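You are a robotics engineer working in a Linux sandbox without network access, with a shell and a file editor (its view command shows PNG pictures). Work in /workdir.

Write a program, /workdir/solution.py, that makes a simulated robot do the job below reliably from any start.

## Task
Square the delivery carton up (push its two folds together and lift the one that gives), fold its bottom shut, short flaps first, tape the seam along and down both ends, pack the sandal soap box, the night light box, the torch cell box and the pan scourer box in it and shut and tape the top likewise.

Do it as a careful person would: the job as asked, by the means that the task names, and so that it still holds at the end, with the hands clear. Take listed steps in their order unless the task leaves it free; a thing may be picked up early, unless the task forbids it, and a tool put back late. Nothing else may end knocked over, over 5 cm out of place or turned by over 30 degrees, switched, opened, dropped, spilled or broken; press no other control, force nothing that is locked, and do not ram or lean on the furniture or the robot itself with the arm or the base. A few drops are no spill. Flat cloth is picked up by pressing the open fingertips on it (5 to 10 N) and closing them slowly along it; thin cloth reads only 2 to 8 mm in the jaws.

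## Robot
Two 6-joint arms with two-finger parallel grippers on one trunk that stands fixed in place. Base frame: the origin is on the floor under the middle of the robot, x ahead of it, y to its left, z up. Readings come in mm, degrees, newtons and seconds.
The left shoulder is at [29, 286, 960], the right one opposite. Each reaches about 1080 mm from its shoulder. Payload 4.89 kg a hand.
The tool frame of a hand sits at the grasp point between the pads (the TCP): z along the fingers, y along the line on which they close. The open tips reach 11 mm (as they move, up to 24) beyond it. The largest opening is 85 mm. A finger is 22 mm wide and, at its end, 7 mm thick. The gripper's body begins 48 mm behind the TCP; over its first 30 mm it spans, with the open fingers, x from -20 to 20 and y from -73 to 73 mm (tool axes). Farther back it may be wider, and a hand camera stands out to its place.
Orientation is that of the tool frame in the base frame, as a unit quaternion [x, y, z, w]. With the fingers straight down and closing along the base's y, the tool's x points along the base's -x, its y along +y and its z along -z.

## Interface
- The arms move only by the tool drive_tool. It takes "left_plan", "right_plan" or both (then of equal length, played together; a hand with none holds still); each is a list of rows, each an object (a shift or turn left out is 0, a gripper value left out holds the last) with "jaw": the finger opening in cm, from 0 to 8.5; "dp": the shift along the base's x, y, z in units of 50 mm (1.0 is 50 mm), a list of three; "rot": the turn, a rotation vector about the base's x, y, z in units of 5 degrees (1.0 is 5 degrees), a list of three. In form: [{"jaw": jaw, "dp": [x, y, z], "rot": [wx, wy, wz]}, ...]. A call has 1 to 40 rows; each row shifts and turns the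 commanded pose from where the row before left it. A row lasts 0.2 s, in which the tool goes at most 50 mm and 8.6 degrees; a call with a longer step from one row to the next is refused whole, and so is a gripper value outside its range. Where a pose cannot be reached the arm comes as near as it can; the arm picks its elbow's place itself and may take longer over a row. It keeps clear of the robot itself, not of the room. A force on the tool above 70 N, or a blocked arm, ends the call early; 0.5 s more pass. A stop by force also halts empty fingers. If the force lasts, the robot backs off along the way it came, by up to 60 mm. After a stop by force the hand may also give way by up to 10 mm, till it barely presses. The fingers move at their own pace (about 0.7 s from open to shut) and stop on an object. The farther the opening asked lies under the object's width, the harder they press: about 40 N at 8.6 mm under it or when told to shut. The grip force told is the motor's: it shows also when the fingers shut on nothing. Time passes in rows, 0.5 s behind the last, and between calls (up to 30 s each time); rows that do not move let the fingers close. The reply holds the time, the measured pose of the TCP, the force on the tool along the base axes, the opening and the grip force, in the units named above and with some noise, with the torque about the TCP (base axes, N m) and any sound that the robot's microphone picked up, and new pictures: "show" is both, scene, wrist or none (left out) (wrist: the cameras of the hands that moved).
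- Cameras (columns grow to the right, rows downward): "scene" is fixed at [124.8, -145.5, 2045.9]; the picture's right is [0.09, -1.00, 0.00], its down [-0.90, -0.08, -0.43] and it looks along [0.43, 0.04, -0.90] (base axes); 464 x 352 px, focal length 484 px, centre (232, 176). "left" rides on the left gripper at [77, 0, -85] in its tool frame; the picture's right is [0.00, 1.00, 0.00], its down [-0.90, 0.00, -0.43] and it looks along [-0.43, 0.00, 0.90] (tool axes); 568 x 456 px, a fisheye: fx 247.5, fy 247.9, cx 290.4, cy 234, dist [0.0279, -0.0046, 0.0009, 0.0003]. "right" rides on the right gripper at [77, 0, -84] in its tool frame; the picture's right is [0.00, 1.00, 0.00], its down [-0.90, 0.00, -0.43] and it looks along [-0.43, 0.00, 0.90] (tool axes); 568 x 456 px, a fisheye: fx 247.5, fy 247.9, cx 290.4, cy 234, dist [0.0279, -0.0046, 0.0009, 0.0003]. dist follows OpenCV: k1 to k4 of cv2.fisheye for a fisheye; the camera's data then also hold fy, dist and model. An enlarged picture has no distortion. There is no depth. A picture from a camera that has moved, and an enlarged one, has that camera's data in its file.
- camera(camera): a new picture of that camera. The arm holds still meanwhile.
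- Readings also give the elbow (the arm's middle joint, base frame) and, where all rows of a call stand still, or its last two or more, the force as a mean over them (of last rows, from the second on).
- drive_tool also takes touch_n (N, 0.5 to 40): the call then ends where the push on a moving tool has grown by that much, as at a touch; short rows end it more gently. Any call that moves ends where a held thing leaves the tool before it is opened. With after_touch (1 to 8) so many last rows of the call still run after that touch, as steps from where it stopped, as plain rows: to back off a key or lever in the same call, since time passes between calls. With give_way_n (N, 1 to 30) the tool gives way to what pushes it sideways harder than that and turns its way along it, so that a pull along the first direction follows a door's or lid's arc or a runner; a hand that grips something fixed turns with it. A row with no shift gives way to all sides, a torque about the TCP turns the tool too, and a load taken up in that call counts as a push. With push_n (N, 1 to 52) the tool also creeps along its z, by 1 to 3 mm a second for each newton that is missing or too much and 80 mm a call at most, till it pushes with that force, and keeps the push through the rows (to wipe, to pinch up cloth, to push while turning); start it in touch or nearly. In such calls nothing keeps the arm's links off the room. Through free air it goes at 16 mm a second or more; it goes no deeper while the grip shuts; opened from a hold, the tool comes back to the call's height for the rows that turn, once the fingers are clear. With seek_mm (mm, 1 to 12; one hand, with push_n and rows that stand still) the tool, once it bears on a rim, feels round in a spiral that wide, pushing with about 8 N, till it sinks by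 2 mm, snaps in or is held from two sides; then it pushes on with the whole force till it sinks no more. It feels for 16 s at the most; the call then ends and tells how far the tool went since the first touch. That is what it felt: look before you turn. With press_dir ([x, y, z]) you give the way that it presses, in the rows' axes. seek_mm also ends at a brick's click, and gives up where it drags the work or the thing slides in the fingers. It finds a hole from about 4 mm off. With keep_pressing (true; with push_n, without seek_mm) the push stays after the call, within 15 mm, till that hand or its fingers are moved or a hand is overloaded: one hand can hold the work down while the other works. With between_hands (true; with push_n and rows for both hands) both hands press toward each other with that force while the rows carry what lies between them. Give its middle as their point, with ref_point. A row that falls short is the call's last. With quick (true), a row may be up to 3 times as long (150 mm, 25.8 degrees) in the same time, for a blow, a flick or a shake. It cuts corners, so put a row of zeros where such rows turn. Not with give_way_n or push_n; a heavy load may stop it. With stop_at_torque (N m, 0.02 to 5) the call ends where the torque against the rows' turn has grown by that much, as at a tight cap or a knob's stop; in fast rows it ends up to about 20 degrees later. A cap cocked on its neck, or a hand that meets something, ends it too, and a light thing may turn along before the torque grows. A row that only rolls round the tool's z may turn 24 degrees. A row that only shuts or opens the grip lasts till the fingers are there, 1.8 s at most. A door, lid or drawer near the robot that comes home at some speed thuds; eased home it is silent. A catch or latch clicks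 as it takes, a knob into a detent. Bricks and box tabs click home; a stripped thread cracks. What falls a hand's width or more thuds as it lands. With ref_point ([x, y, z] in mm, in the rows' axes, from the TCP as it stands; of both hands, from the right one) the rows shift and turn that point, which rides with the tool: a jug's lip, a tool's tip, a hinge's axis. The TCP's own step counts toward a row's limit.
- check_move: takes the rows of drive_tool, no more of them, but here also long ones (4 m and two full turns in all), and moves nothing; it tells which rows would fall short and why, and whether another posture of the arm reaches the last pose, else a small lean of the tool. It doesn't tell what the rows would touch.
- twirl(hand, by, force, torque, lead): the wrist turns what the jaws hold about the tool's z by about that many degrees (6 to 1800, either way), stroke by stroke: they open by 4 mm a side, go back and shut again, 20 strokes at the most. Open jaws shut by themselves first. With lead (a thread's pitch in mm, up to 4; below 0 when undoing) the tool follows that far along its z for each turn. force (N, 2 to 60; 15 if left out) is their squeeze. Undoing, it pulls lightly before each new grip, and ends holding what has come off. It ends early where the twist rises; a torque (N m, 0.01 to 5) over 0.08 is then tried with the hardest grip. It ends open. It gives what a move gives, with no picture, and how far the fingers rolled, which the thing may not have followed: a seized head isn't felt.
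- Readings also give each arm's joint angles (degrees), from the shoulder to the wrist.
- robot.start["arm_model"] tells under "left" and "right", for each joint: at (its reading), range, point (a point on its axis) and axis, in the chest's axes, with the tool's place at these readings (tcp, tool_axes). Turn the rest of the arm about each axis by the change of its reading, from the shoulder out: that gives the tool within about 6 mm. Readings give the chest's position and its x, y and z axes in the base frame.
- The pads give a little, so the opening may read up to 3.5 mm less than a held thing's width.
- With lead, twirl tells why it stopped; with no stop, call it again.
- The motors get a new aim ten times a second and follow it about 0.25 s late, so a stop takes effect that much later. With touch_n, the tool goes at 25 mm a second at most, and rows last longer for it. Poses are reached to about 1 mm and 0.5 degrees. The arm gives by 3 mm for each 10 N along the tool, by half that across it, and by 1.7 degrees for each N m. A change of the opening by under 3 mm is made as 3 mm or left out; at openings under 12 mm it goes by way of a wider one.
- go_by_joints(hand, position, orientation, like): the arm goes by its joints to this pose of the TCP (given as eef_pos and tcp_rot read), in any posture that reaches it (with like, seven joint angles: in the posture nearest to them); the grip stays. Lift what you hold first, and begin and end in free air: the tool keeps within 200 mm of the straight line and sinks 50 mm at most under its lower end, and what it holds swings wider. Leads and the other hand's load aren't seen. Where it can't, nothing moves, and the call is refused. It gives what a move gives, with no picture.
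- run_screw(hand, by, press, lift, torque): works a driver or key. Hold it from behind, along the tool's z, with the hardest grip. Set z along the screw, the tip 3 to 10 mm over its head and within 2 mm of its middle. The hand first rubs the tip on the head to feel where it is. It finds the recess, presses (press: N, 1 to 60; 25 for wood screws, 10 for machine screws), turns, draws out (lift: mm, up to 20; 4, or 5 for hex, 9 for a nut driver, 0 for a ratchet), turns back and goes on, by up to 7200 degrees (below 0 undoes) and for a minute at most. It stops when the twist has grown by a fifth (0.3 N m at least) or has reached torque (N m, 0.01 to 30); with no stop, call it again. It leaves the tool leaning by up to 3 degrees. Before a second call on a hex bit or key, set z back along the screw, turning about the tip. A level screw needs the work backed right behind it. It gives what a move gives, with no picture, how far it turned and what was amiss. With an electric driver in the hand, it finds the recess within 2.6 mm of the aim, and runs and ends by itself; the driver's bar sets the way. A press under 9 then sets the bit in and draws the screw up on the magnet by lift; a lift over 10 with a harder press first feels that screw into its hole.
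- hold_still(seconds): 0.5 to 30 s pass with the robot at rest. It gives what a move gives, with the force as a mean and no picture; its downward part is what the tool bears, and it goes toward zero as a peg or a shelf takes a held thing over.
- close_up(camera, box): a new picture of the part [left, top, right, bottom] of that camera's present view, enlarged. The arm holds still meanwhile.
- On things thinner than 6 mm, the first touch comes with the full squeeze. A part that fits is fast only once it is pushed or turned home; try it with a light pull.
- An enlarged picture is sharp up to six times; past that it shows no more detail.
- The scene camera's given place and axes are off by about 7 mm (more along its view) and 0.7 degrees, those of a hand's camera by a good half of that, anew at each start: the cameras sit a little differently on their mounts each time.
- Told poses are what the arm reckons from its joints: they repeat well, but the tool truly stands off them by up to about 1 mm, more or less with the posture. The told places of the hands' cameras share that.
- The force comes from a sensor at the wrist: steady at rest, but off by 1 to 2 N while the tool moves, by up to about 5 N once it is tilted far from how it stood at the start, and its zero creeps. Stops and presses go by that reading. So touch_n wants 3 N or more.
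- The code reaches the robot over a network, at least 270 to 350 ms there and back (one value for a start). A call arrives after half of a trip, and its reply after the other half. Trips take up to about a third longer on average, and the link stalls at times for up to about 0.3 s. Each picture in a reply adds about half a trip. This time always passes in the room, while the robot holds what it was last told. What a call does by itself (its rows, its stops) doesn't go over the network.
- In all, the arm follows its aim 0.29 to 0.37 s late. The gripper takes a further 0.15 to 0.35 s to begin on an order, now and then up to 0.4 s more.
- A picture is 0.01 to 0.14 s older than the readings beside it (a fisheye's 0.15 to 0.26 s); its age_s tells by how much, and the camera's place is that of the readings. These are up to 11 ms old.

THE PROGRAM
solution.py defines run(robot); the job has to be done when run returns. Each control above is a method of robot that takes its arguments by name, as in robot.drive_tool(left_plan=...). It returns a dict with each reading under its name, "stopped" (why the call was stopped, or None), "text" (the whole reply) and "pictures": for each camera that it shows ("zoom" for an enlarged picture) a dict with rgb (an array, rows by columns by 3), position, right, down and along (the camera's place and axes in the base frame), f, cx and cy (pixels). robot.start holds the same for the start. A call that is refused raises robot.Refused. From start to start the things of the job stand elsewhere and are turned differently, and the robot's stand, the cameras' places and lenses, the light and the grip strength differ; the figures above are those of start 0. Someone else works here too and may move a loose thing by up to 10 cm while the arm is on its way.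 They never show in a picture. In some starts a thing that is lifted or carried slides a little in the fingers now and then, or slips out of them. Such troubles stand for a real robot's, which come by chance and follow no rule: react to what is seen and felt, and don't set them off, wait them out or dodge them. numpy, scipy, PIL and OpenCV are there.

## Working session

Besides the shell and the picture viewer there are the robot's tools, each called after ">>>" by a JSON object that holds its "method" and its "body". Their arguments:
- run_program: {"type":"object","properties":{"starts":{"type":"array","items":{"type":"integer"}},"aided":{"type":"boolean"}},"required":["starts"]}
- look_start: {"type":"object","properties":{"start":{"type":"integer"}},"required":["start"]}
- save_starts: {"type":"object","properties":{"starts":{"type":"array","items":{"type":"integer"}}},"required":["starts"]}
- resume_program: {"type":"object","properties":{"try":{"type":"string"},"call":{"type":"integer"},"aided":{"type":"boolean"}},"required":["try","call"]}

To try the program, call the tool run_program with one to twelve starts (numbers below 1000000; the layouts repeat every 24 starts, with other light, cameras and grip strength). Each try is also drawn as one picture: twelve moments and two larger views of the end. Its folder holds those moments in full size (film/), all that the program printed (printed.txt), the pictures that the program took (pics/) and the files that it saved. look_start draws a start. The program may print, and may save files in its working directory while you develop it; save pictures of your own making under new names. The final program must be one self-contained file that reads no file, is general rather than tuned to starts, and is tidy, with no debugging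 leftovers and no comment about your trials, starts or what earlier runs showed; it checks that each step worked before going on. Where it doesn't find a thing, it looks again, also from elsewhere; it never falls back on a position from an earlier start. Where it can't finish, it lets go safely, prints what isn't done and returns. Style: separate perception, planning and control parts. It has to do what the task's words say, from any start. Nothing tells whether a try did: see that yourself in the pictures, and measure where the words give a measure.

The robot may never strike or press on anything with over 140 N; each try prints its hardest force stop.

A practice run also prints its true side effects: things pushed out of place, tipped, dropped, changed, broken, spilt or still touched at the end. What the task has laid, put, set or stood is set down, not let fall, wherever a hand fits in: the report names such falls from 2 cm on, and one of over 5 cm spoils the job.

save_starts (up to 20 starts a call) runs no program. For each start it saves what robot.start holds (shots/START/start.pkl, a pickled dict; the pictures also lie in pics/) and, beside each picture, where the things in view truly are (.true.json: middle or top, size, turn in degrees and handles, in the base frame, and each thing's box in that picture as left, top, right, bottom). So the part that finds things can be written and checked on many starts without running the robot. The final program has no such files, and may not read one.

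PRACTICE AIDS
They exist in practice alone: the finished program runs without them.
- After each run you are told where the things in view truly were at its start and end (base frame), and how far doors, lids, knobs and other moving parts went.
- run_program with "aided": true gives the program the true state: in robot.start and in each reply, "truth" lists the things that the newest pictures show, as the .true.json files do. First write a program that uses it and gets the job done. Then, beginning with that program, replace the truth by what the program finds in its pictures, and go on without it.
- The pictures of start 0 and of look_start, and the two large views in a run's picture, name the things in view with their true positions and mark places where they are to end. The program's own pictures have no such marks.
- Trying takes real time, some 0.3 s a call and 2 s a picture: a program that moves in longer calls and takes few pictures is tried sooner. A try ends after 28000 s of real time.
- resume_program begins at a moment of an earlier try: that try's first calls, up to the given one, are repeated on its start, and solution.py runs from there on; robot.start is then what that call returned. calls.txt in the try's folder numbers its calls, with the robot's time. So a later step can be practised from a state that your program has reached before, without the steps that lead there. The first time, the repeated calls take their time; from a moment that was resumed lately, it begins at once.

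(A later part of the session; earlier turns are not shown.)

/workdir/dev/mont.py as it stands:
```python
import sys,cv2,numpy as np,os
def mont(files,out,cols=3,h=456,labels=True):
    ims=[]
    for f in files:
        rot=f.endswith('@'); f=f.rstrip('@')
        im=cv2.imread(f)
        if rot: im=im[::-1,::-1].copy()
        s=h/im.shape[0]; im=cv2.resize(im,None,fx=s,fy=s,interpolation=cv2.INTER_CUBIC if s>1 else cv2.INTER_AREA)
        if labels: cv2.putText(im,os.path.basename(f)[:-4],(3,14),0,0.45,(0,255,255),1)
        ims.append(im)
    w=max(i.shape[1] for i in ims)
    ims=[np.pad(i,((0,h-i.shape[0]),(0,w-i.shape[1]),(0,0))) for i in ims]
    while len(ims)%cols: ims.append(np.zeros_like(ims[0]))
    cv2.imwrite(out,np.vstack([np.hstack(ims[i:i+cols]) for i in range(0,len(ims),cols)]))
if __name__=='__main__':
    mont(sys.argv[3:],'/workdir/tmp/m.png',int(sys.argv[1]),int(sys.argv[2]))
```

```bash
cd /workdir && cat runs/060_start87/printed.txt | cut -c1-200; awk '/^== 14 /{p=1} p' runs/060_start87/log.txt | cut -c1-230 | grep -v " cam " | head -50; grep -n "def tape_seam" -B150 -A95 src/70_job.py | sed -n 1,260p | cut -d- -f2-
```

```text
Could not tape the top: what the right hand held has slipped out
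Could not tape the top: the tape gun has fallen out of sight
Could not tape the top: the tape gun has fallen out of sight
Could not tape the top: the tape gun has fallen out of sight
Could not tape the top: the tape gun has fallen out of sight
Not done: tape the top; put the tape gun back; clear the hands
== 14 tape the top (call 261, t 837)
  262 t843 travel:1760 r19 L[ 429.9  329.7 1180.2] F[ 1.   0.2 -0.3] w85/0 R[ 311.2  -89.2 1062.8] F[-0.6 -0.3  2.4] w85/0 
  263 t844 read_force_at_last_lean:2300 r0 L[ 430.   329.9 1180.1] F[ 0.9  0.4 -0.3] w85/0 R[ 311.3  -89.2 1062.7] F[-0.7 -0.6  2.4] w85/0 
  264 t853 travel:1760 r40 L[ 430.   329.7 1180.1] F[ 0.2  0.7 -0.4] w85/0 R[ 406.2 -583.1  910.8] F[ 0.  -0.2  0.7] w50/0 
  265 t856 travel:1760 r8 L[ 430.   329.8 1180.1] F[0.7 0.2 0. ] w85/0 R[ 386.3 -627.9  857. ] F[-0.3 -0.5  1.9] w50/0 
    locate tape gun [ 372.7 -636.4   27. ] share 0.78 moved 3.4 spread [0.7 0.6 0.4] 
    confirm 3.352449509667181 [ 372.7 -636.4   27. ] []
    locate tray [525.7 151.8 106.9] share 0.00 moved 0.0 spread [25. 25. 12.] 
  267 t861 grip_gun:2114 r9 R[ 412.5 -616.1  771.5] F[-1.1 -0.6  1.6] w50/0 
  268 t863 grip_gun:2116 r3 R[ 412.4 -616.1  771.6] F[-0.8 -1.   1.6] w22/38 
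  269 t866 pick_gun:2126 r10 R[ 411.8 -616.4  881.4] F[-0.6 -0.6 -3. ] w22/38 
    in hand gun (array([ 0.8, -0.3, -0.2]), array([ 0.1, -4.9, -0.2]))
  271 t876 travel:1760 r40 L[ 430.   329.8 1180.1] F[ 0.5  0.  -0.5] w85/0 R[ 576.1 -455.8 1103.4] F[-0.1 -0.9 -3.1] w22/38 
  272 t884 travel:1760 r39 L[ 420.8 -174.7  969.3] F[ 1.5  0.8 -1. ] w85/0 R[ 620.9 -351.2 1060.4] F[-0.5 -0.5 -3.1] w22/38 
    locate carton [ 481.4 -226.1  -40.3   90.    90.    54.7   52.7] share 0.85 moved 1.1 spread [0.3 0.3 0.2 4.  4.  1.4 0.8] 
    confirm 1.12588413556924 [ 481.  -226.   -40.4] [90.  90.  54.1 53.1]
    in hand gun (array([ 1. ,  0. , -0.8]), array([ 0. , -1.2,  0.1]))
  276 t890 hold_down:2306 r14 L[ 421.4 -175.3  864.7] F[0.5 1.2 7.5] w86/4 
  277 t892 hold_down:2307 r4 L[ 421.2 -175.1  860.8] F[ 1.4 -0.2  9.3] w87/5 
  278 t894 hold_down:2307 r4 L[ 421.4 -175.2  858.1] F[ 1.7 -0.8 11. ] w87/5 
  279 t895 hold_down:2307 r4 L[ 421.7 -175.1  855.5] F[ 0.6 -0.5 13.8] w88/7 
  280 t897 hold_down:2307 r3 L[ 421.6 -175.1  855.2] F[-0.2  0.7 17.5] w88/8 
  281 t898 hold_down:2307 r3 L[ 421.7 -175.1  855.1] F[-0.4  0.7 19.5] w88/7 
  282 t901 lay_tape:2318 r9 R[ 612.9 -343.5  991.8] F[-0.3 -0.4 -3.1] w22/38 
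  283 t904 new:2498 r11 R[ 583.6 -318.6  993.1] F[ 5.  -4.1 -3.2] w22/38 heard: rip 
      roller at [113.7   0.   60.4] lean 4 want 7.5 felt 6.4 offset [0. 0. 0.]
  284 t908 new:2498 r13 R[ 563.  -300.9 1025.5] F[ 4.2 -4.9 -3.1] w22/38 heard: rip, rip 
      roller at [113.7   0.   93.4] lean 12 want 7.5 felt 6.4 offset [0. 0. 0.]
  285 t910 new:2498 r4 R[ 561.7 -300.8 1025.6] F[ 5.2 -5.5 -3.3] w22/38 
      roller at [113.7   0.   93.4] lean 12 want 7.5 felt 7.5 offset [-1.4  0.   0. ]
  286 t914 new:2498 r19 R[ 537.1 -278.5 1049.7] F[ 0.8 -1.3  8.4] w22/38 heard: rip 
      roller at [ 90.    0.  105.4] lean 14 want 9.0 felt 11.1 offset [-1.4  0.   0. ]
  287 t916 new:2498 r4 R[ 537.1 -278.5 1049.6] F[ 0.8 -1.4  8.1] w22/38 
      roller at [ 90.    0.  105.4] lean 14 want 9.0 felt 10.8 offset [-1.4  0.   0.8]
  288 t918 new:2498 r4 R[ 537.2 -278.6 1049.7] F[ 0.7 -1.3  6.4] w22/38 
      roller at [ 90.    0.  105.4] lean 14 want 9.0 felt 9.1 offset [-1.4  0.   1.4]
  289 t921 new:2498 r10 R[ 519.  -262.9 1050.4] F[ 0.6 -2.2 10.3] w22/37 heard: rip 
      roller at [ 35.    0.  105.4] lean 5 want 11.0 felt 13.4 offset [-1.4  0.   1.4]
  290 t922 new:2498 r4 R[ 518.  -262.9 1050.1] F[ 1.  -1.8  8.9] w22/38 heard: rip 
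      roller at [ 35.    0.  105.4] lean 5 want 11.0 felt 12.0 offset [-1.4  0.   2.3]
  291 t924 lay_tape:2323 r10 L[ 419.7 -173.7  884.5] F[ 0.   0.4 -0.9] w85/0 stopped in row 4 (left hand): the held thing left the tool; the comman
  292 t927 lay_tape:2323 r7 L[ 383.1 -143.1  970. ] F[ 0.5  0.4 -1.8] w85/0 
  293 t933 travel:1760 r26 L[ 429.8  329.  1180.7] F[0.1 0.3 0. ] w85/0 R[ 518.5 -263.2 1050.3] F[ 0.1 -0.8 -2.9] w22/38 
  294 t939 new:2498 r28 R[ 413.6 -173.9 1042.9] F[ 0.1 -1.3  4.8] w22/38 heard: rip, rip, rip 
      roller at [-35.    0.  105.4] lean 25 want 11.0 felt 7.1 offset [-1.4  0.   2.3]
  295 t941 new:2498 r4 R[ 413.3 -174.  1042.9] F[-1.4 -1.   9.2] w22/38 
      roller at [-35.    0.  105.4] lean 25 want 11.0 felt 11.5 offset [-1.4  0.   0.7]
  296 t948 new:2498 r32 R[310.  -85.9 995.8] F[-0.1 -1.3  5.5] w22/38 heard: rip, rip, rip 
      roller at [-90.    0.  105.4] lean 52 want 10.0 felt 6.8 offset [-1.4  0.   0.7]
  297 t950 new:2498 r4 R[309.1 -85.9 995.1] F[-1.5  0.4  8.9] w22/38 
        return plan

    def pick_gun(self):
        plan = self.grip_gun(lambda: gun_handling_options([TAPING_GRIP]))
        self.arms.move(plan.phases["lift"], 15, settle=2)
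        self.check_gun()

    def see_gun(self):
        """See how the gun sits in the fingers now. Returns its grip, or None."""
        self.check_hold("right")
        grip = gun_in_hand(self.look(["right"]), self.arms.measured("right"), self.held["right"].grip)
        if grip is not None:
            self.take("right", self.scene.gun, grip)
        return grip

    def check_gun(self):
        if self.see_gun() is None:
            raise Failed("the tape gun sits askew in the fingers")
        return self.held["right"].grip

    def put_gun(self):
        """Lay the gun down where it was taken from."""
        arms, gun, place = self.arms, self.scene.gun, self.reserved["rest"]
        frame = planar(place, self.scene.height)
        self.travel(dict(right=shift(110 * Z) @ frame @ self.held["right"].grip))
        self.see_gun()
        down = frame @ self.held["right"].grip
        arms.move(dict(right=moved(down[None], 110 * Z, 25 * Z)), 20, settle=2)
        arms.move(dict(right=moved(down[None], -4 * Z)), 2.5, touch=4)
        gun.place, gun.views = np.array(place), []
        del self.reserved["rest"]
        self.release("right", 50)
        arms.nudge(20, right=90 * Z - 25 * heading(place[2]))

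    def fetch_gun(self):
        """Bring a gun that has fallen back to where it lay, the right way up."""
        scene, gun = self.scene, self.scene.gun
        if "rest" not in self.reserved:
            return
        rest = self.reserved["rest"]
        if rows_between(np.eye(4), scene.way_to(gun, rest), 30) < 1 and not gun.roll:
            del self.reserved["rest"]
            return
        fit_for_rest = [grip for grip in FETCHING_GRIPS if self.room_at_gun([grip], rest) > 0] or [TAPING_GRIP]
        for tries in range(5):
            grips = [grip for grip in FETCHING_GRIPS if keeps_off(gun, grip, PALM)] if gun.roll else fit_for_rest
            if self.room_at_gun(grips, gun.place) >= 3:
                break
            self.get_at_gun(grips, may_move_carton=tries == 0)
        plan = self.grip_gun(lambda: gun_handling_options(grips))
        self.arms.move(plan.phases["lift"], 8, settle=2)
        if gun.roll:
            self.spin_gun(fit_for_rest)
        self.put_gun()

    def get_at_gun(self, grips, may_move_carton):
        """Slide the fallen gun to where it can be lifted; failing that, move the carton off it or rake it nearer."""
        carton, gun = self.scene.carton, self.scene.gun
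        with contextlib.suppress(NoPlace):
            return self.free_gun(grips, 15)
        apart = (carton.place - self.scene.pose(gun)[:3] @ [100, 0, 0, 1]) * (X + Y)
        if may_move_carton and np.linalg.norm(apart) < 280:
            with contextlib.suppress(NoPlace):
                self.carry(0, self.middle, carton.solids(), [[]], aside=380 * unit(apart) - apart)
                self.inspect(carton)
                return self.inspect(gun)
        return self.rake_gun()

    def rake_gun(self):
        arms, scene, gun = self.arms, self.scene, self.scene.gun

        def options():
            frame = scene.pose(gun)
            toward = np.linalg.inv(frame) @ REST["right"][:, 3]
            return [option for option in gun_raking_options(gun, math.degrees(math.atan2(toward[1], toward[0])))
                    if scene.room_on_table(apply(frame, option.swept)).min() > 30]

        if self.space(gun).room_for([options()], scene.pose(gun)) < 0:
            raise NoPlace("the tape gun is out of reach")
        plan = self.approach(gun, options)
        self.fallen = gun
        arms.move(plan.phases["lower"], 10, touch=6)
        arms.nudge(5, touch=15, right=difference(plan.phases["lower"]["right"][-1], plan.phases["rake"]["right"][-1])[0])
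        arms.move(plan.phases["leave"], 15)
        self.seek_fallen()

    def spin_gun(self, new_grips):
        arms, gun = self.arms, self.scene.gun
        grip = GUN_AXES[0] @ np.linalg.inv(GUN_AXES[gun.roll]) @ self.held["right"].grip
        plan, margin = self.space(gun).best(gun_spinning_options(grip, gun.roll, new_grips), np.eye(4), arms.aim)
        if margin < -6:
            raise Failed("there is no room to turn the tape gun over")
        self.travel({hand: poses[0] for hand, poses in plan.phases["hover"].items()}, plan.jaws)
        frame = arms.aim["right"] @ np.linalg.inv(grip)
        self.hand_over(plan.phases["reach"], "right", frame)
        arms.move(plan.phases["stand back"], 15)
        arms.move(plan.phases["spin"], 20, settle=2)
        gun.lie(0)
        self.hand_over(plan.phases["take"], "left", frame)
        arms.move(plan.phases["leave"], 15)

    def hand_over(self, reach, giver, frame):
        """The other hand takes the gun, whose frame is `frame`."""
        taker, = reach
        self.arms.move(reach, 5, settle=2)
        self.arms.set_jaws(**{taker: 0})
        if not self.arms.grips(taker):
            self.arms.set_jaws(**{taker: 50})
            raise Failed("the fingers missed the tape gun's handle")
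        self.release(giver, 50)
        self.take(taker, self.scene.gun, np.linalg.inv(frame) @ self.arms.aim[taker])

    def slide_gun(self, place):
        gun = self.scene.gun
        plan = self.grip_gun(lambda: gun_sliding_options(gun, self.scene.way_to(gun, place)))
        if self.arms.move(plan.phases["slide"], 5, touch=15):
            raise Failed("the tape gun does not slide")
        gun.place, gun.views = np.array(place), []
        self.release("right", 50)
        self.arms.move(plan.phases["leave"], 20)

    def free_gun(self, grips, gap):
        """Slide the gun to where the arm can take it with one of these grips and it lies `gap` clear of everything."""
        gun = self.scene.gun
        places = places_near(gun.place, 240, 20, gun.place[2] + np.arange(-45, 46, 15))
        sliding = functools.partial(gun_sliding_options, gun)
        self.slide_gun(self.find_place(gun, places, gun.bulk, [[gun_handling_options(grips)]], gap, sliding))

    def park_gun(self, gap):
        self.free_gun([TAPING_GRIP], gap)
        former = self.reserved.pop("rest")
        if self.gun_home is None:
            self.gun_home = former

    def room_at_gun(self, grips, place):
        return self.space(self.scene.gun).room_for([gun_handling_options(grips)], planar(place, self.scene.height))

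    def ready_gun(self):
        self.fetch_gun()
        if self.room_at_gun([TAPING_GRIP], self.scene.gun.place) < 3:
            self.park_gun(35)

    def return_gun(self):
        self.fetch_gun()
        if self.gun_home is not None:
            self.slide_gun(self.gun_home)
            self.reserved.clear()
            self.gun_home = None

    # ---- taping ----
588:    def tape_seam(self):
        if not self.strip_laid:
            self.ready_gun()
            self.bring(taping_steps(self.rim))
            unloaded_at_end = self.read_force_at_last_lean() - GUN_WEIGHT * Z
            self.pick_gun()
            self.strip_laid = self.lay_tape(unloaded_at_end) or self.failures > 0
            self.put_gun()
        if not self.strip_laid:
            raise Failed("the tape may not stick all along")
        bare = self.untaped_stretches()
        self.strip_laid = False
        if bare:
            raise Failed("the tape is missing on " + " and ".join(bare))

    def untaped_stretches(self):
        carton = self.scene.carton
        ends = apply(self.scene.pose(carton), grid((-HALF_LENGTH, HALF_LENGTH), [0], [self.rim]))
        azimuths = carton.place[2] + np.array([0, -20, 20, -40, 40])
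        views = self.view_from(290, left=(ends[0], azimuths + 180), right=(ends[1], azimuths))
        if self.scene.follow(carton, views) is None:
            self.inspect(carton)
        return untaped(views, self.scene.pose(carton), self.rim)

    def read_force_at_last_lean(self):
        """The force sensor's zero depends on how the hand is tilted."""
        over = gun_poses(roller_track(self.rim)["over"], TAPING_GRIP)[0]
        self.travel(dict(right=shift(60 * Z) @ self.scene.pose(self.scene.carton) @ over))
        self.arms.wait(0.6)
        return self.arms.force("right")

    def hold_down(self, plan, force, unloaded):
        """Press the left fingers on the carton, unless they still do."""
        if (self.arms.force("left") - unloaded)[2] < force / 2:
            self.arms.move(plan.phases["hold"], 10, settle=2)
            self.arms.press_down("left", force, unloaded)

    def lay_tape(self, unloaded_at_end):
        """Returns whether the roller kept pressing, and the tape stayed whole, all the way."""
        arms, carton, track = self.arms, self.scene.carton, roller_track(self.rim)
        grip = self.held["right"].grip
        self.approach(carton, lambda: tape_start_options(self.rim, grip))
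        grip = self.check_gun()
        plan = self.choose(carton, tape_start_options(self.rim, grip))
        frame = self.scene.pose(carton)
        self.hold_down(plan, 22, arms.force("left"))
        arms.move(plan.phases["ready"], 15, settle=4)
        roller = Roller(arms, frame, grip, (arms.force("right"), unloaded_at_end))
        arms.sounds = ""
        roller.roll(track["press"])
        forces = [roller.roll(track[leg]) for leg in ("up", "onto", "near third")]
        arms.move(plan.phases["let go"], 15)
        self.assume_flaps(90, 90)
        self.travel({}, keep=["right"])
        forces += [roller.roll(track[leg]) for leg in ("middle third", "far third")]

        plan = self.choose(carton, tape_end_options(self.rim, grip), -15)
        self.travel(dict(left=plan.phases["hover"]["left"][0]), plan.jaws, keep=["right"])
        roller.steady = functools.partial(self.hold_down, plan, 25, arms.force("left"))
        roller.steady()
        roller.roll(track["over"], 4)
        forces.append(roller.roll(track["half down"], 4))
        whole, arms.sounds = "snap" not in arms.sounds, ""
        forces.append(roller.roll(track["down"], 4))
        for tip in CUT_TIPS:
            if "snap" not in arms.sounds:
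                roller.roll(track["cut", tip], correct=False)
        arms.nudge(6, right=-25 * frame[:3, 0])
        arms.move(plan.phases["away"], 15)
        arms.move(plan.phases["let go"], 15)
        return whole and min(forces) > 4

    # ---- packing ----
    def picking_hands(self, box):
        margins = {hand: self.space(box).best(picking_options(box.goods, hand), self.scene.pose(box))[1] for hand in HANDS}
        return [hand for hand in HANDS if margins[hand] > min(5, max(margins.values()) - 3)]

    def packing_steps(self, boxes):
        placing = [placing_options(box.goods, self.picking_hands(box)) for box in boxes if box.place is not None]
        return placing + [pushing_options(box.goods) for box in boxes if box.material is TORCH_CELLS]

    def pack(self, box):
        self.bring(self.packing_steps([box]), self.packing_steps(self.scene.boxes))
        if box.place is not None:
            self.place_box(box, self.pick_box(box))
        if box.material is TORCH_CELLS:
            self.push_box(box)
        self.inspect(self.scene.carton)

    def pick_box(self, box):
        """Returns the hand that took it."""
        arms, goods = self.arms, box.goods
        hand, = self.choose(self.scene.carton, placing_options(goods, self.picking_hands(box))).jaws
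        plan = self.approach(box, lambda: picking_options(goods, hand))
        if arms.move(plan.phases["reach"], 10, touch=8):
            raise Failed(f"the fingers met something by the {box.name}")
```

```bash
cd /workdir && awk '/^== 14 /{p=1} p' runs/060_start87/log.txt | cut -c1-260 | grep -v " cam " | grep -v "roller at" | sed -n 38,80p; ls runs/060_start87/film; cat src/60_control.py
```

```text
  296 t948 new:2498 r32 R[310.  -85.9 995.8] F[-0.1 -1.3  5.5] w22/38 heard: rip, rip, rip 
  297 t950 new:2498 r4 R[309.1 -85.9 995.1] F[-1.5  0.4  8.9] w22/38 
  298 t956 travel:1760 r26 L[ 566.6 -224.3  941.2] F[ 0.   0.7 -1.3] w20/0 R[309.2 -85.7 994.9] F[-1.1 -0.5  8.3] w22/38 
  299 t960 hold_down:2306 r10 L[ 567.5 -225.8  871.7] F[ 0.7  0.9 -1.2] w20/0 
  300 t961 hold_down:2307 r4 L[ 567.4 -225.8  869.7] F[-0.3  1.9  3.6] w20/0 
  301 t963 hold_down:2307 r4 L[ 567.5 -225.8  869.4] F[-1.9  3.3 12.7] w20/1 
  302 t965 hold_down:2307 r4 L[ 567.6 -225.7  869.3] F[-2.8  3.8 18.1] w21/3 
  303 t966 hold_down:2307 r3 L[ 567.5 -225.7  869.2] F[-1.3  3.2 21.7] w20/2 
  304 t973 new:2498 r28 R[290.1 -69.4 979.8] F[-8.   6.  -0.2] w22/38 heard: rip, rip 
  305 t974 new:2498 r4 R[289.9 -69.  979.3] F[-7.2  5.1 -1.2] w22/38 
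  306 t977 new:2498 r8 R[290.  -69.4 964. ] F[-8.6  5.9 -0.3] w22/38 heard: rip 
  307 t979 new:2498 r4 R[289.5 -68.2 963.3] F[-6.5  4.2 -1.4] w22/38 
  308 t981 new:2498 r8 R[289.5 -68.6 948.9] F[-7.3  4.7 -0.1] w22/38 heard: rip 
  309 t984 new:2498 r10 R[309.8 -85.8 967.6] F[-7.8  4.5 -1.3] w22/37 heard: snap 
  310 t986 lay_tape:2339 r7 R[293.8 -72.5 967.8] F[-0.8 -0.7 -1.6] w22/38 
  311 t990 lay_tape:2340 r12 R[ 300.9  -78.  1088.7] F[-1.  -0.9 -2.2] w22/38 
  312 t992 lay_tape:2341 r7 L[ 567.1 -225.9  951.4] F[ 0.   0.1 -2.2] w20/0 
  313 t999 travel:1760 r40 L[ 430.2  329.1 1180. ] F[ 0.   0.7 -0.5] w20/0 R[ 439.6 -581.3 1114.2] F[ 0.5 -0.7  0.4] w0/29 heard: thud stopped in row 28 (right hand): the held thing left the tool; the comm
PRINT Could not tape the top: what the right hand held has slipped out
  314 t1001 note_fall:1745 r0 L[ 430.2  329.2 1180. ] F[-0.1  0.6 -0.8] w20/0 R[ 439.6 -581.1 1114.5] F[ 0.3 -0.3  1.2] w0/30 heard: thud 
  315 t1003 back_off:1874 r4 R[ 439.4 -581.1 1134.1] F[ 0.5 -0.1  0.1] w0/29 
  316 t1006 back_off:1874 r5 R[ 439.2 -580.7 1174. ] F[ 0.3 -0.2  0.6] w0/29 
  317 t1008 travel:1760 r8 L[ 559.9  119.6 1150.1] F[ 0.4  1.6 -0.8] w85/0 R[ 559.8 -439.9 1149.8] F[ 0.4 -0.8  0.8] w85/0 
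  320 t1013 travel:1760 r14 L[ 579.8    0.1 1089.7] F[ 0.3  1.2 -0.4] w85/0 R[ 579.5 -340.5 1089.7] F[ 0.4 -0.6  0.6] w85/0 
  323 t1020 travel:1760 r26 L[ 580.1    0.1 1089.8] F[ 0.2  0.4 -0.2] w85/0 R[ 580.3 -359.5 1089.7] F[0.3 0.  0.8] w85/0 
  326 t1030 travel:1760 r36 L[ 430.2  329.7 1180.1] F[-0.3  0.4 -0.5] w85/0 R[ 372.7 -957.3  937.6] F[-0.1 -0.2  1.1] w85/0 
  328 t1034 travel:1760 r10 L[ 430.2  330.1 1180.1] F[-0.3  0.7 -0.4] w85/0 R[ 320.7 -841.6 1063.7] F[-0.4 -0.1  2. ] w85/0 
    rediscover tape gun False [ 558.  -816.   147.3] 0  
  330 t1048 travel:1760 r26 L[ 559.1  120.  1149.8] F[ 0.2  1.6 -0.5] w85/0 R[ 560.2 -440.5 1149.7] F[0.5 0.  0.8] w85/0 
  333 t1053 travel:1760 r14 L[ 580.5   -0.5 1090.4] F[ 0.   1.2 -1.2] w85/0 R[ 579.6 -339.7 1090.7] F[ 0.2 -0.3  0.7] w85/0 
  336 t1061 travel:1760 r26 L[ 580.7   -0.3 1090.3] F[-0.6  1.1 -1. ] w85/0 R[ 580.4 -358.6 1090.2] F[0.2 0.1 0.9] w85/0 
    rediscover tape gun False [ 558.  -816.   147.3] 0  
PRINT Could not tape the top: the tape gun has fallen out of sight
  339 t1085 note_fall:1745 r0 L[ 580.7   -0.3 1090.4] F[-0.6  1.1 -1. ] w85/0 R[ 580.4 -358.6 1090.3] F[0.3 0.2 0.9] w85/0 
  340 t1087 back_off:1874 r4 L[ 580.5    0.1 1110.5] F[ 0.   0.9 -1.2] w85/0 R[ 580.4 -358.6 1110.5] F[0.7 0.4 0.8] w85/0 
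  341 t1090 back_off:1874 r5 L[ 580.4   -0.1 1150. ] F[ 0.3  0.8 -0.4] w85/0 R[ 579.9 -358.7 1150.6] F[ 0.4 -0.1  0.8] w85/0 
  342 t1094 travel:1760 r14 L[ 560.1  120.7 1149.4] F[ 0.4  0.9 -0.6] w85/0 R[ 559.4 -440.1 1150.3] F[ 0.6 -0.2  0.6] w85/0 
  345 t1099 travel:1760 r14 L[ 580.    -0.1 1090.1] F[0.4 0.9 0.1] w85/0 R[ 580.2 -340.4 1089.2] F[ 0.4 -0.3  0.7] w85/0 
  348 t1106 travel:1760 r26 L[ 579.9   -0.3 1090.4] F[ 0.8  1.3 -1.1] w85/0 R[ 579.8 -359.7 1089.3] F[ 0.  -0.1  1. ] w85/0 
  351 t1116 travel:1760 r36 L[ 429.4  329.9 1179.4] F[ 0.1  1.4 -0.7] w85/0 R[ 373.2 -957.1  938.3] F[-0.1 -0.4  1.6] w85/0 
  353 t1119 travel:1760 r10 L[ 430.6  330.  1180.3] F[ 0.1  0.9 -0.8] w85/0 R[ 320.7 -841.4 1062.7] F[-0.7 -0.2  2.1] w85/0 
    rediscover tape gun False [ 558.  -816.   147.3] 0  
  355 t1134 travel:1760 r26 L[ 559.6  119.8 1149.8] F[ 0.6  1.4 -0.4] w85/0 R[ 559.4 -440.  1150.8] F[ 0.7 -0.3  0.5] w85/0 
00_0s.png
01_42s.png
02_105s.png
03_153s.png
04_226s.png
05_327s.png
06_461s.png
07_642s.png
08_890s.png
09_1048s.png
10_1235s.png
11_1402s.png
# ======================================================================================
# Control: the arms' moves
# ======================================================================================
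def rows_between(a, b, step):
    """How many rows of at most `step` mm, and a turn to match, lead from one pose to another."""
    move, rotvec = difference(a, b)
    return max(np.linalg.norm(move) / step, np.linalg.norm(rotvec) / np.clip(step / 4, 3, 8.2))


class Arms:
    """Drives both tools along lists of poses and keeps the latest readings."""

    def __init__(self, robot):
        self.robot, self.reply = robot, robot.start
        self.aim = {hand: self.measured(hand) for hand in HANDS}
        self.jaw = {hand: 85.0 for hand in HANDS}
        self.carrying = set()
        self.sounds = ""

    def measured(self, hand):
        pose = shift(self.reply[f"{hand}_eef_pos"])
        pose[:3, :3] = Rotation.from_quat(self.reply[f"{hand}_tcp_rot"]).as_matrix()
        return pose

    def force(self, hand):
        return np.array(self.reply[f"{hand}_ft_force"], float)

    def width(self, hand):
        return self.reply[f"{hand}_width"]

    def grips(self, hand):
        return self.reply[f"{hand}_finger_force"] > 5 and self.width(hand) > 12

    def picture(self, camera):
        return self.robot.camera(camera=camera)["pictures"][camera]

    def wait(self, seconds):
        self.reply = self.robot.hold_still(seconds=seconds)

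    def set_jaws(self, **jaws):
        self.jaw.update(jaws)
        self.move({hand: self.aim[hand][None] for hand in jaws}, settle=2)

    def nudge(self, step=10, touch=None, **shifts):
        return self.move({hand: moved(self.aim[hand][None], by) for hand, by in shifts.items()}, step, touch, settle=2)

    def move(self, paths, step=25, touch=None, settle=0):
        """Take the hands through their poses, in step with each other. Returns whether a touch ended it."""
        rows, goal_of_row = {hand: [] for hand in paths}, []
        for k in range(max(map(len, paths.values()))):
            goals = {hand: path[min(k, len(path) - 1)] for hand, path in paths.items()}
            count = max(1, math.ceil(max(rows_between(self.aim[hand], goals[hand], step) for hand in paths)))
            for hand, goal in goals.items():
                move, rotvec = difference(self.aim[hand], goal)
                rows[hand] += [self._row(hand, move / count, rotvec / count)] * count
            self.aim.update(goals)
            goal_of_row += [k] * count
        for hand in paths:
            rows[hand] += [self._row(hand, 0 * Z, 0 * Z)] * settle
        goal_of_row += goal_of_row[-1:] * settle
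        for first in range(0, len(goal_of_row), 40):
            stop = self._drive({hand: plan[first:first + 40] for hand, plan in rows.items()}, touch)
            if stop and "held thing left" in stop:
                row, hand = re.search(r"row (\d+) \((\w+) hand", stop).groups()
                if hand in self.carrying:
                    raise Slipped(f"what the {hand} hand held has slipped out")
                k = goal_of_row[min(first + int(row), len(goal_of_row)) - 1]
                return self.move({hand: path[min(k, len(path) - 1):] for hand, path in paths.items()}, step, touch, settle)
            if stop and touch and "changed by" in stop:
                return True
            if stop:
                raise Failed(stop)
        for hand in paths:
            if rows_between(self.aim[hand], self.measured(hand), 30) > 1:
                self.forget_aims()
                raise Failed(f"the {hand} hand did not get where it was sent")
        return False

    def glide(self, paths, step):
        """Follow a dense way through free air in as few rows as its speed allows."""
        kept, last = [], 0
        for k in range(1, len(paths["left"])):
            if k - 1 > last and max(rows_between(path[last], path[k], step) for path in paths.values()) > 1:
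                last = k - 1
                kept.append(last)
        self.move({hand: path[kept + [-1]] for hand, path in paths.items()}, step, settle=2)

    def forget_aims(self, hands=HANDS):
        """Go on from where the tools are, as the robot does after a stop."""
        self.aim.update({hand: self.measured(hand) for hand in hands})

    def press_down(self, hand, force, unloaded):
        """Lower a hand until it presses with about `force`; `unloaded` is the reading in free air. Returns how far it went."""
        top = self.aim[hand][2, 3]
        for _ in range(8):
            missing = force - (self.force(hand) - unloaded)[2]
            if missing < 3:
                return top - self.aim[hand][2, 3]
            self.nudge(3, **{hand: -Z * min(missing / 3, 5)})
        raise Failed(f"the {hand} hand finds nothing firm to press on")

    def _row(self, hand, move, rotvec):
        return {"jaw": float(self.jaw[hand]) / 10, "dp": (move / 50).tolist(), "rot": (rotvec / 5).tolist()}

    def _drive(self, rows, touch):
        options = {"touch_n": touch} if touch else {}
        self.reply = self.robot.drive_tool(**{f"{hand}_plan": plan for hand, plan in rows.items()}, **options)
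        self.sounds += " ".join(re.findall(r"heard:.*", self.reply["text"]))
        stop = self.reply["stopped"] or " ".join(re.findall(r".*out of reach.*", self.reply["text"]))
        if stop:
            self.forget_aims()
        return stop


class Roller:
    """Rolls the gun along legs of its track, pressed on with a steady force.

    The arm is a spring, much softer across the gun than along it, so the roller is sent that much too deep.
    What the force readings show to be amiss is kept as an offset for the legs that follow.
    """
    GIVE_ALONG, GIVE_ACROSS, SAG = 0.45, 1.5, 5.0

    def __init__(self, arms, frame, grip, unloaded):
        """`unloaded` holds the force readings in free air at the first and at the last lean."""
        self.arms, self.frame, self.grip, self.unloaded = arms, frame, grip, unloaded
        self.offset, self.opening = np.zeros(3), arms.width("right")
        self.steady = lambda: None  # sees to it, after each move, that the carton cannot slide

    def _drive(self, leg, step):
        """Returns the force at the leg's end, and by how much the arm gives there for each newton."""
        along = leaning(leg.leans - 10, X)
        across = np.cross(-Y, along)
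        give = sum(softness * axis * dot(axis, leg.normals)[:, None]
                   for softness, axis in ((self.GIVE_ALONG, along), (self.GIVE_ACROSS, across)))
        sag = self.SAG * across * (sind(leg.leans) - sind(START_LEAN))
        poses = gun_poses(leg._replace(points=leg.points + self.offset - leg.forces * give + sag), self.grip)
        self.arms.move(dict(right=self.frame @ poses), step, settle=3)
        self.steady()
        share = (leg.leans[-1, 0] - START_LEAN) / (END_LEAN - START_LEAN)
        load = (self.arms.force("right") - (1 - share) * self.unloaded[0] - share * self.unloaded[1]) @ self.frame[:3, :3]
        normal = leg.normals[-1]
        lodged = max(abs(load @ np.cross(Y, normal)) - 5, 0)  # a roller that drags behind a step must be eased too
        return load @ normal + 2 * lodged, give[-1] @ normal

    def roll(self, leg, step=6, correct=True):
        """Roll one leg and, at its end, set the force right. Returns the force with which it arrived."""
        felt, give = self._drive(leg, step)
        on_arrival = felt
        for _ in range(6 * correct):
            excess = felt - leg.forces[-1, 0]
            prised = self.arms.width("right") > self.opening + 0.8  # pressed harder, the gun would turn in the fingers
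            if abs(excess) < 0.15 * leg.forces[-1, 0] or (prised and -3 < excess < 0):
                break
            self.offset += leg.normals[-1] * np.clip(0.8 * excess * give, -5, 5)
            if np.linalg.norm(self.offset) > 22 or self.arms.width("right") > 27:
                raise Failed("the roller does not meet the carton where it should")
            felt, give = self._drive(Leg(*(part[-1:] for part in leg)), 3)
        return on_arrival
```

```bash
cd /workdir && python3 dev/mont.py 2 400 runs/060_start87/film/08_890s.png runs/060_start87/film/09_1048s.png; cat dev/slips.py; python3 dev/slips.py | tail -40
```

```text
import glob,re,sys
for r in sorted(glob.glob('/workdir/runs/0[3-9]*')):
    try: L=open(r+'/log.txt').read().split('\n')
    except: continue
    g=None
    for i,l in enumerate(L):
        if re.search(r'(grip_gun|pick_box|hand_over):\d+ r3',l): g=l
        if 'PRINT' in l and 'slipped out' in l and 'INJECTED' not in L[i-1]:
            p=[x for x in L[:i] if re.match(r'\s+\d+ t\d+',x)][-1]
            hand='R' if 'right hand' in l or 'tape' in l else 'L'
            m=re.search(hand+r'\[([^\]]*)\]',p); m0=re.search(hand+r'\[([^\]]*)\]',g or '')
            re_=[x for x in L[i:i+40] if 'rediscover' in x]
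            print(r[-11:], l[16:36], p.split()[2], 'dt',int(p.split()[1][1:])-int(g.split()[1][1:]) if g else '', m0 and m0[1], '->', m and m[1], re.findall(r'row \d+',p), re_[-1].split('TRUE')[-1] if re_ else '')
046_start46 tape the bottom: wha travel:1678 dt 28  897.1 -540.6  771.9 ->  795.   -80.9 1221.8 []  [ 963. -277.  769.   87.]
046_start46 pack the sandal soap travel:1678 dt 12 859.1 185.4 776.6 -> 681.2 -39.1 975.8 []  [679. -43. 763.  11.]
047_start50 pack the pan scourer pick_box:2273 dt 2 540.7 345.  782.7 -> 540.9 345.1 882.  ['row 8']  [542. 351. 763. -98.]
047_start51 tape the top: what t travel:1704 dt 5  430.3 -562.1  772.7 ->  431.  -558.8 1041.  ['row 6']  [ 463. -708.  761.  125.]
047_start59 tape the top: what t travel:1704 dt 7  864.5 -542.8  773.  ->  856.2 -431.8 1047.1 ['row 13']  [1059. -614.  758.  114.]
047_start63 pack the pan scourer travel:1704 dt 6 636.8 181.6 782.8 -> 627.7  -8.1 958.2 ['row 12']  [ 636.   35.  759. -103.]
047_start63 tape the top: what t travel:1704 dt 148  433.1 -598.3  772.6 ->  452.3 -611.   943.8 ['row 40']  [ 565. -701.  769.  111.]
048_start26 tape the bottom: wha pick_gun:2083 dt 7  605.6 -376.   772.5 ->  605.5 -375.9  786.2 [] 
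048_start26 pack the torch cell  pick_box:2299 dt 8 462.7 355.2 776.  -> 462.5 355.3 822.8 []  [462. 350. 758. -88.]
048_start27 tape the bottom: wha lay_tape:2266 dt 127  420.9 -564.6  772.1 ->  223.4  -44.9 1086.  []  [ 293. -327.  769.   94.]
048_start29 tape the bottom: wha pick_gun:2083 dt 7  613.1 -517.9  773.6 ->  612.9 -518.   814.2 []  [ 568. -538.  769.   14.]
048_start29 pack the pan scourer pick_box:2299 dt 5 854.3  99.6 817.3 -> 854.3  99.6 817.3 []  [ 778.  -32.  759. -131.]
048_start29 pack the pan scourer travel:1721 dt 5 853.8  99.3 783.6 -> 766.3 -15.7 981.5 ['row 10']  [ 778.  -32.  759. -131.]
048_start32 tape the bottom: wha travel:1721 dt 34  704.9 -542.8  772.4 ->  710.8 -255.  1134.6 []  [1053. -522.  761.  173.]
048_start33 tape the bottom: wha lay_tape:2243 dt 50 1009.  -486.7  771.8 ->  719.3 -315.5 1063.2 []  [ 937. -596.  772.  123.]
048_start35 tape the bottom: wha lay_tape:2265 dt 137  862.4 -546.8  772.1 ->  558.8  -24.4 1040.3 [] 
048_start37 tape the bottom: wha pick_gun:2083 dt 8  389.7 -617.9  772.9 ->  389.4 -618.1  882.  []  [ 336. -668.  758.   38.]
048_start37 pack the sandal soap pick_box:2299 dt 2 506.6 199.3 777.  -> 506.5 199.1 824.8 ['row 5']  [502. 200. 760. 172.]
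048_start37 pack the night light pick_box:2299 dt 5 498.3 120.9 814.9 -> 498.3 120.9 814.9 []  [495. 122. 762. 166.]
048_start40 tape the bottom: wha travel:1721 dt 79 1016.9 -479.4  771.9 ->  770.3 -273.6 1126.8 [] 
048_start40 pack the sandal soap travel:1721 dt 12 735.8  -1.4 775.9 ->  729.2 -182.9  975.2 []  [ 726. -189.  763.   31.]
048_start43 tape the bottom: wha travel:1721 dt 31 1060.2 -425.8  772.6 ->  865.8 -344.6 1207.8 []  [1058. -518.  761.  172.]
048_start46 tape the bottom: wha travel:1721 dt 27  897.4 -541.2  772.6 ->  841.2 -129.9 1257.1 []  [ 879. -187.  769.   61.]
048_start51 tape the bottom: wha travel:1721 dt 9  420.1 -568.2  773.3 ->  436.5 -570.  1136.1 ['row 22']  [ 654. -643.  769.  169.]
048_start51 tape the bottom: wha travel:1721 dt 13  421.  -568.9  773.1 ->  437.4 -589.4  974.1 []  [ 353. -831.  757.  123.]
048_start51 pack the night light travel:1721 dt 12 387.6 203.3 781.9 -> 497.9 -92.5 984.5 []  [ 490. -123.  767.    0.]
048_start59 tape the bottom: wha lay_tape:2243 dt 45  861.3 -546.1  772.7 ->  846.3 -283.4 1071.1 []  [1099. -528.  772.  138.]
049_start27 tape the bottom: wha travel:1755 dt 133  422.  -564.6  772.2 ->  471.2 -437.5 1168.8 []  [ 696. -690.  761.  175.]
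049_start32 tape the bottom: wha travel:1755 dt 73  704.7 -542.   772.1 ->  600.5 -158.2 1126.  [] 
049_start33 tape the bottom: wha lay_tape:2324 dt 108 1008.7 -486.3  771.4 ->  460.1    2.6 1039.7 [] 
049_start35 tape the bottom: wha travel:1755 dt 130  862.5 -547.   772.1 ->  556.8  -17.6 1170.3 []  [ 545.   -3. 1209.  -44.]
049_start43 tape the bottom: wha lay_tape:2302 dt 39 1060.3 -426.7  772.4 ->  868.6 -326.9 1064.4 []  [1191. -515.  772.  141.]
049_start46 tape the bottom: wha lay_tape:2302 dt 40  897.3 -541.   772.  ->  879.2 -217.2 1064.  []  [1068. -471.  772.   99.]
049_start59 tape the bottom: wha travel:1755 dt 7  861.5 -546.1  773.  ->  909.2 -484.5  997.9 ['row 8']  [ 945. -601.  769.   30.]
049_start59 tape the bottom: wha travel:1755 dt 20  865.1 -545.3  772.9 ->  875.9 -290.9 1137.8 []  [1182. -407.  769.  136.]
052_start79 tape the top: what t travel:1756 dt 136  451.3 -596.3  772.8 ->  470.  -609.4 1000.5 ['row 36']     rediscover tape gun True [ 404.9 -794.6   99.4] 180  
052_start83 pack the night light pick_box:2361 dt 2 794.7 158.3 783.1 -> 784.2 155.3 857.8 ['row 7']     rediscover night light box True [802.3 158.5 112.9] 0 Goods(name='night light box', size=(118, 42, 36), hue=(0.44, -0.46)) 
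060_start87 tape the top: what t travel:1760 dt 136  412.4 -616.1  771.6 ->  439.6 -581.3 1114.2 ['row 28']     rediscover tape gun False [ 558.  -816.   147.3] 0  
060_start90 pack the sandal soap pick_box:2373 dt 2 830.3 120.4 776.2 -> 830.  120.7 839.6 ['row 6']     rediscover sandal soap box True [830.3 129.8  89.8] 0 Goods(name='sandal soap box', size=(85, 52, 32), hue=(0.27, 0.55)) 
060_start95 tape the top: what t travel:1760 dt 8  466.4 -639.9  772.7 ->  565.  -588.2  951.6 ['row 18']     rediscover tape gun True [ 703.  -756.6   77.5] 90  
```

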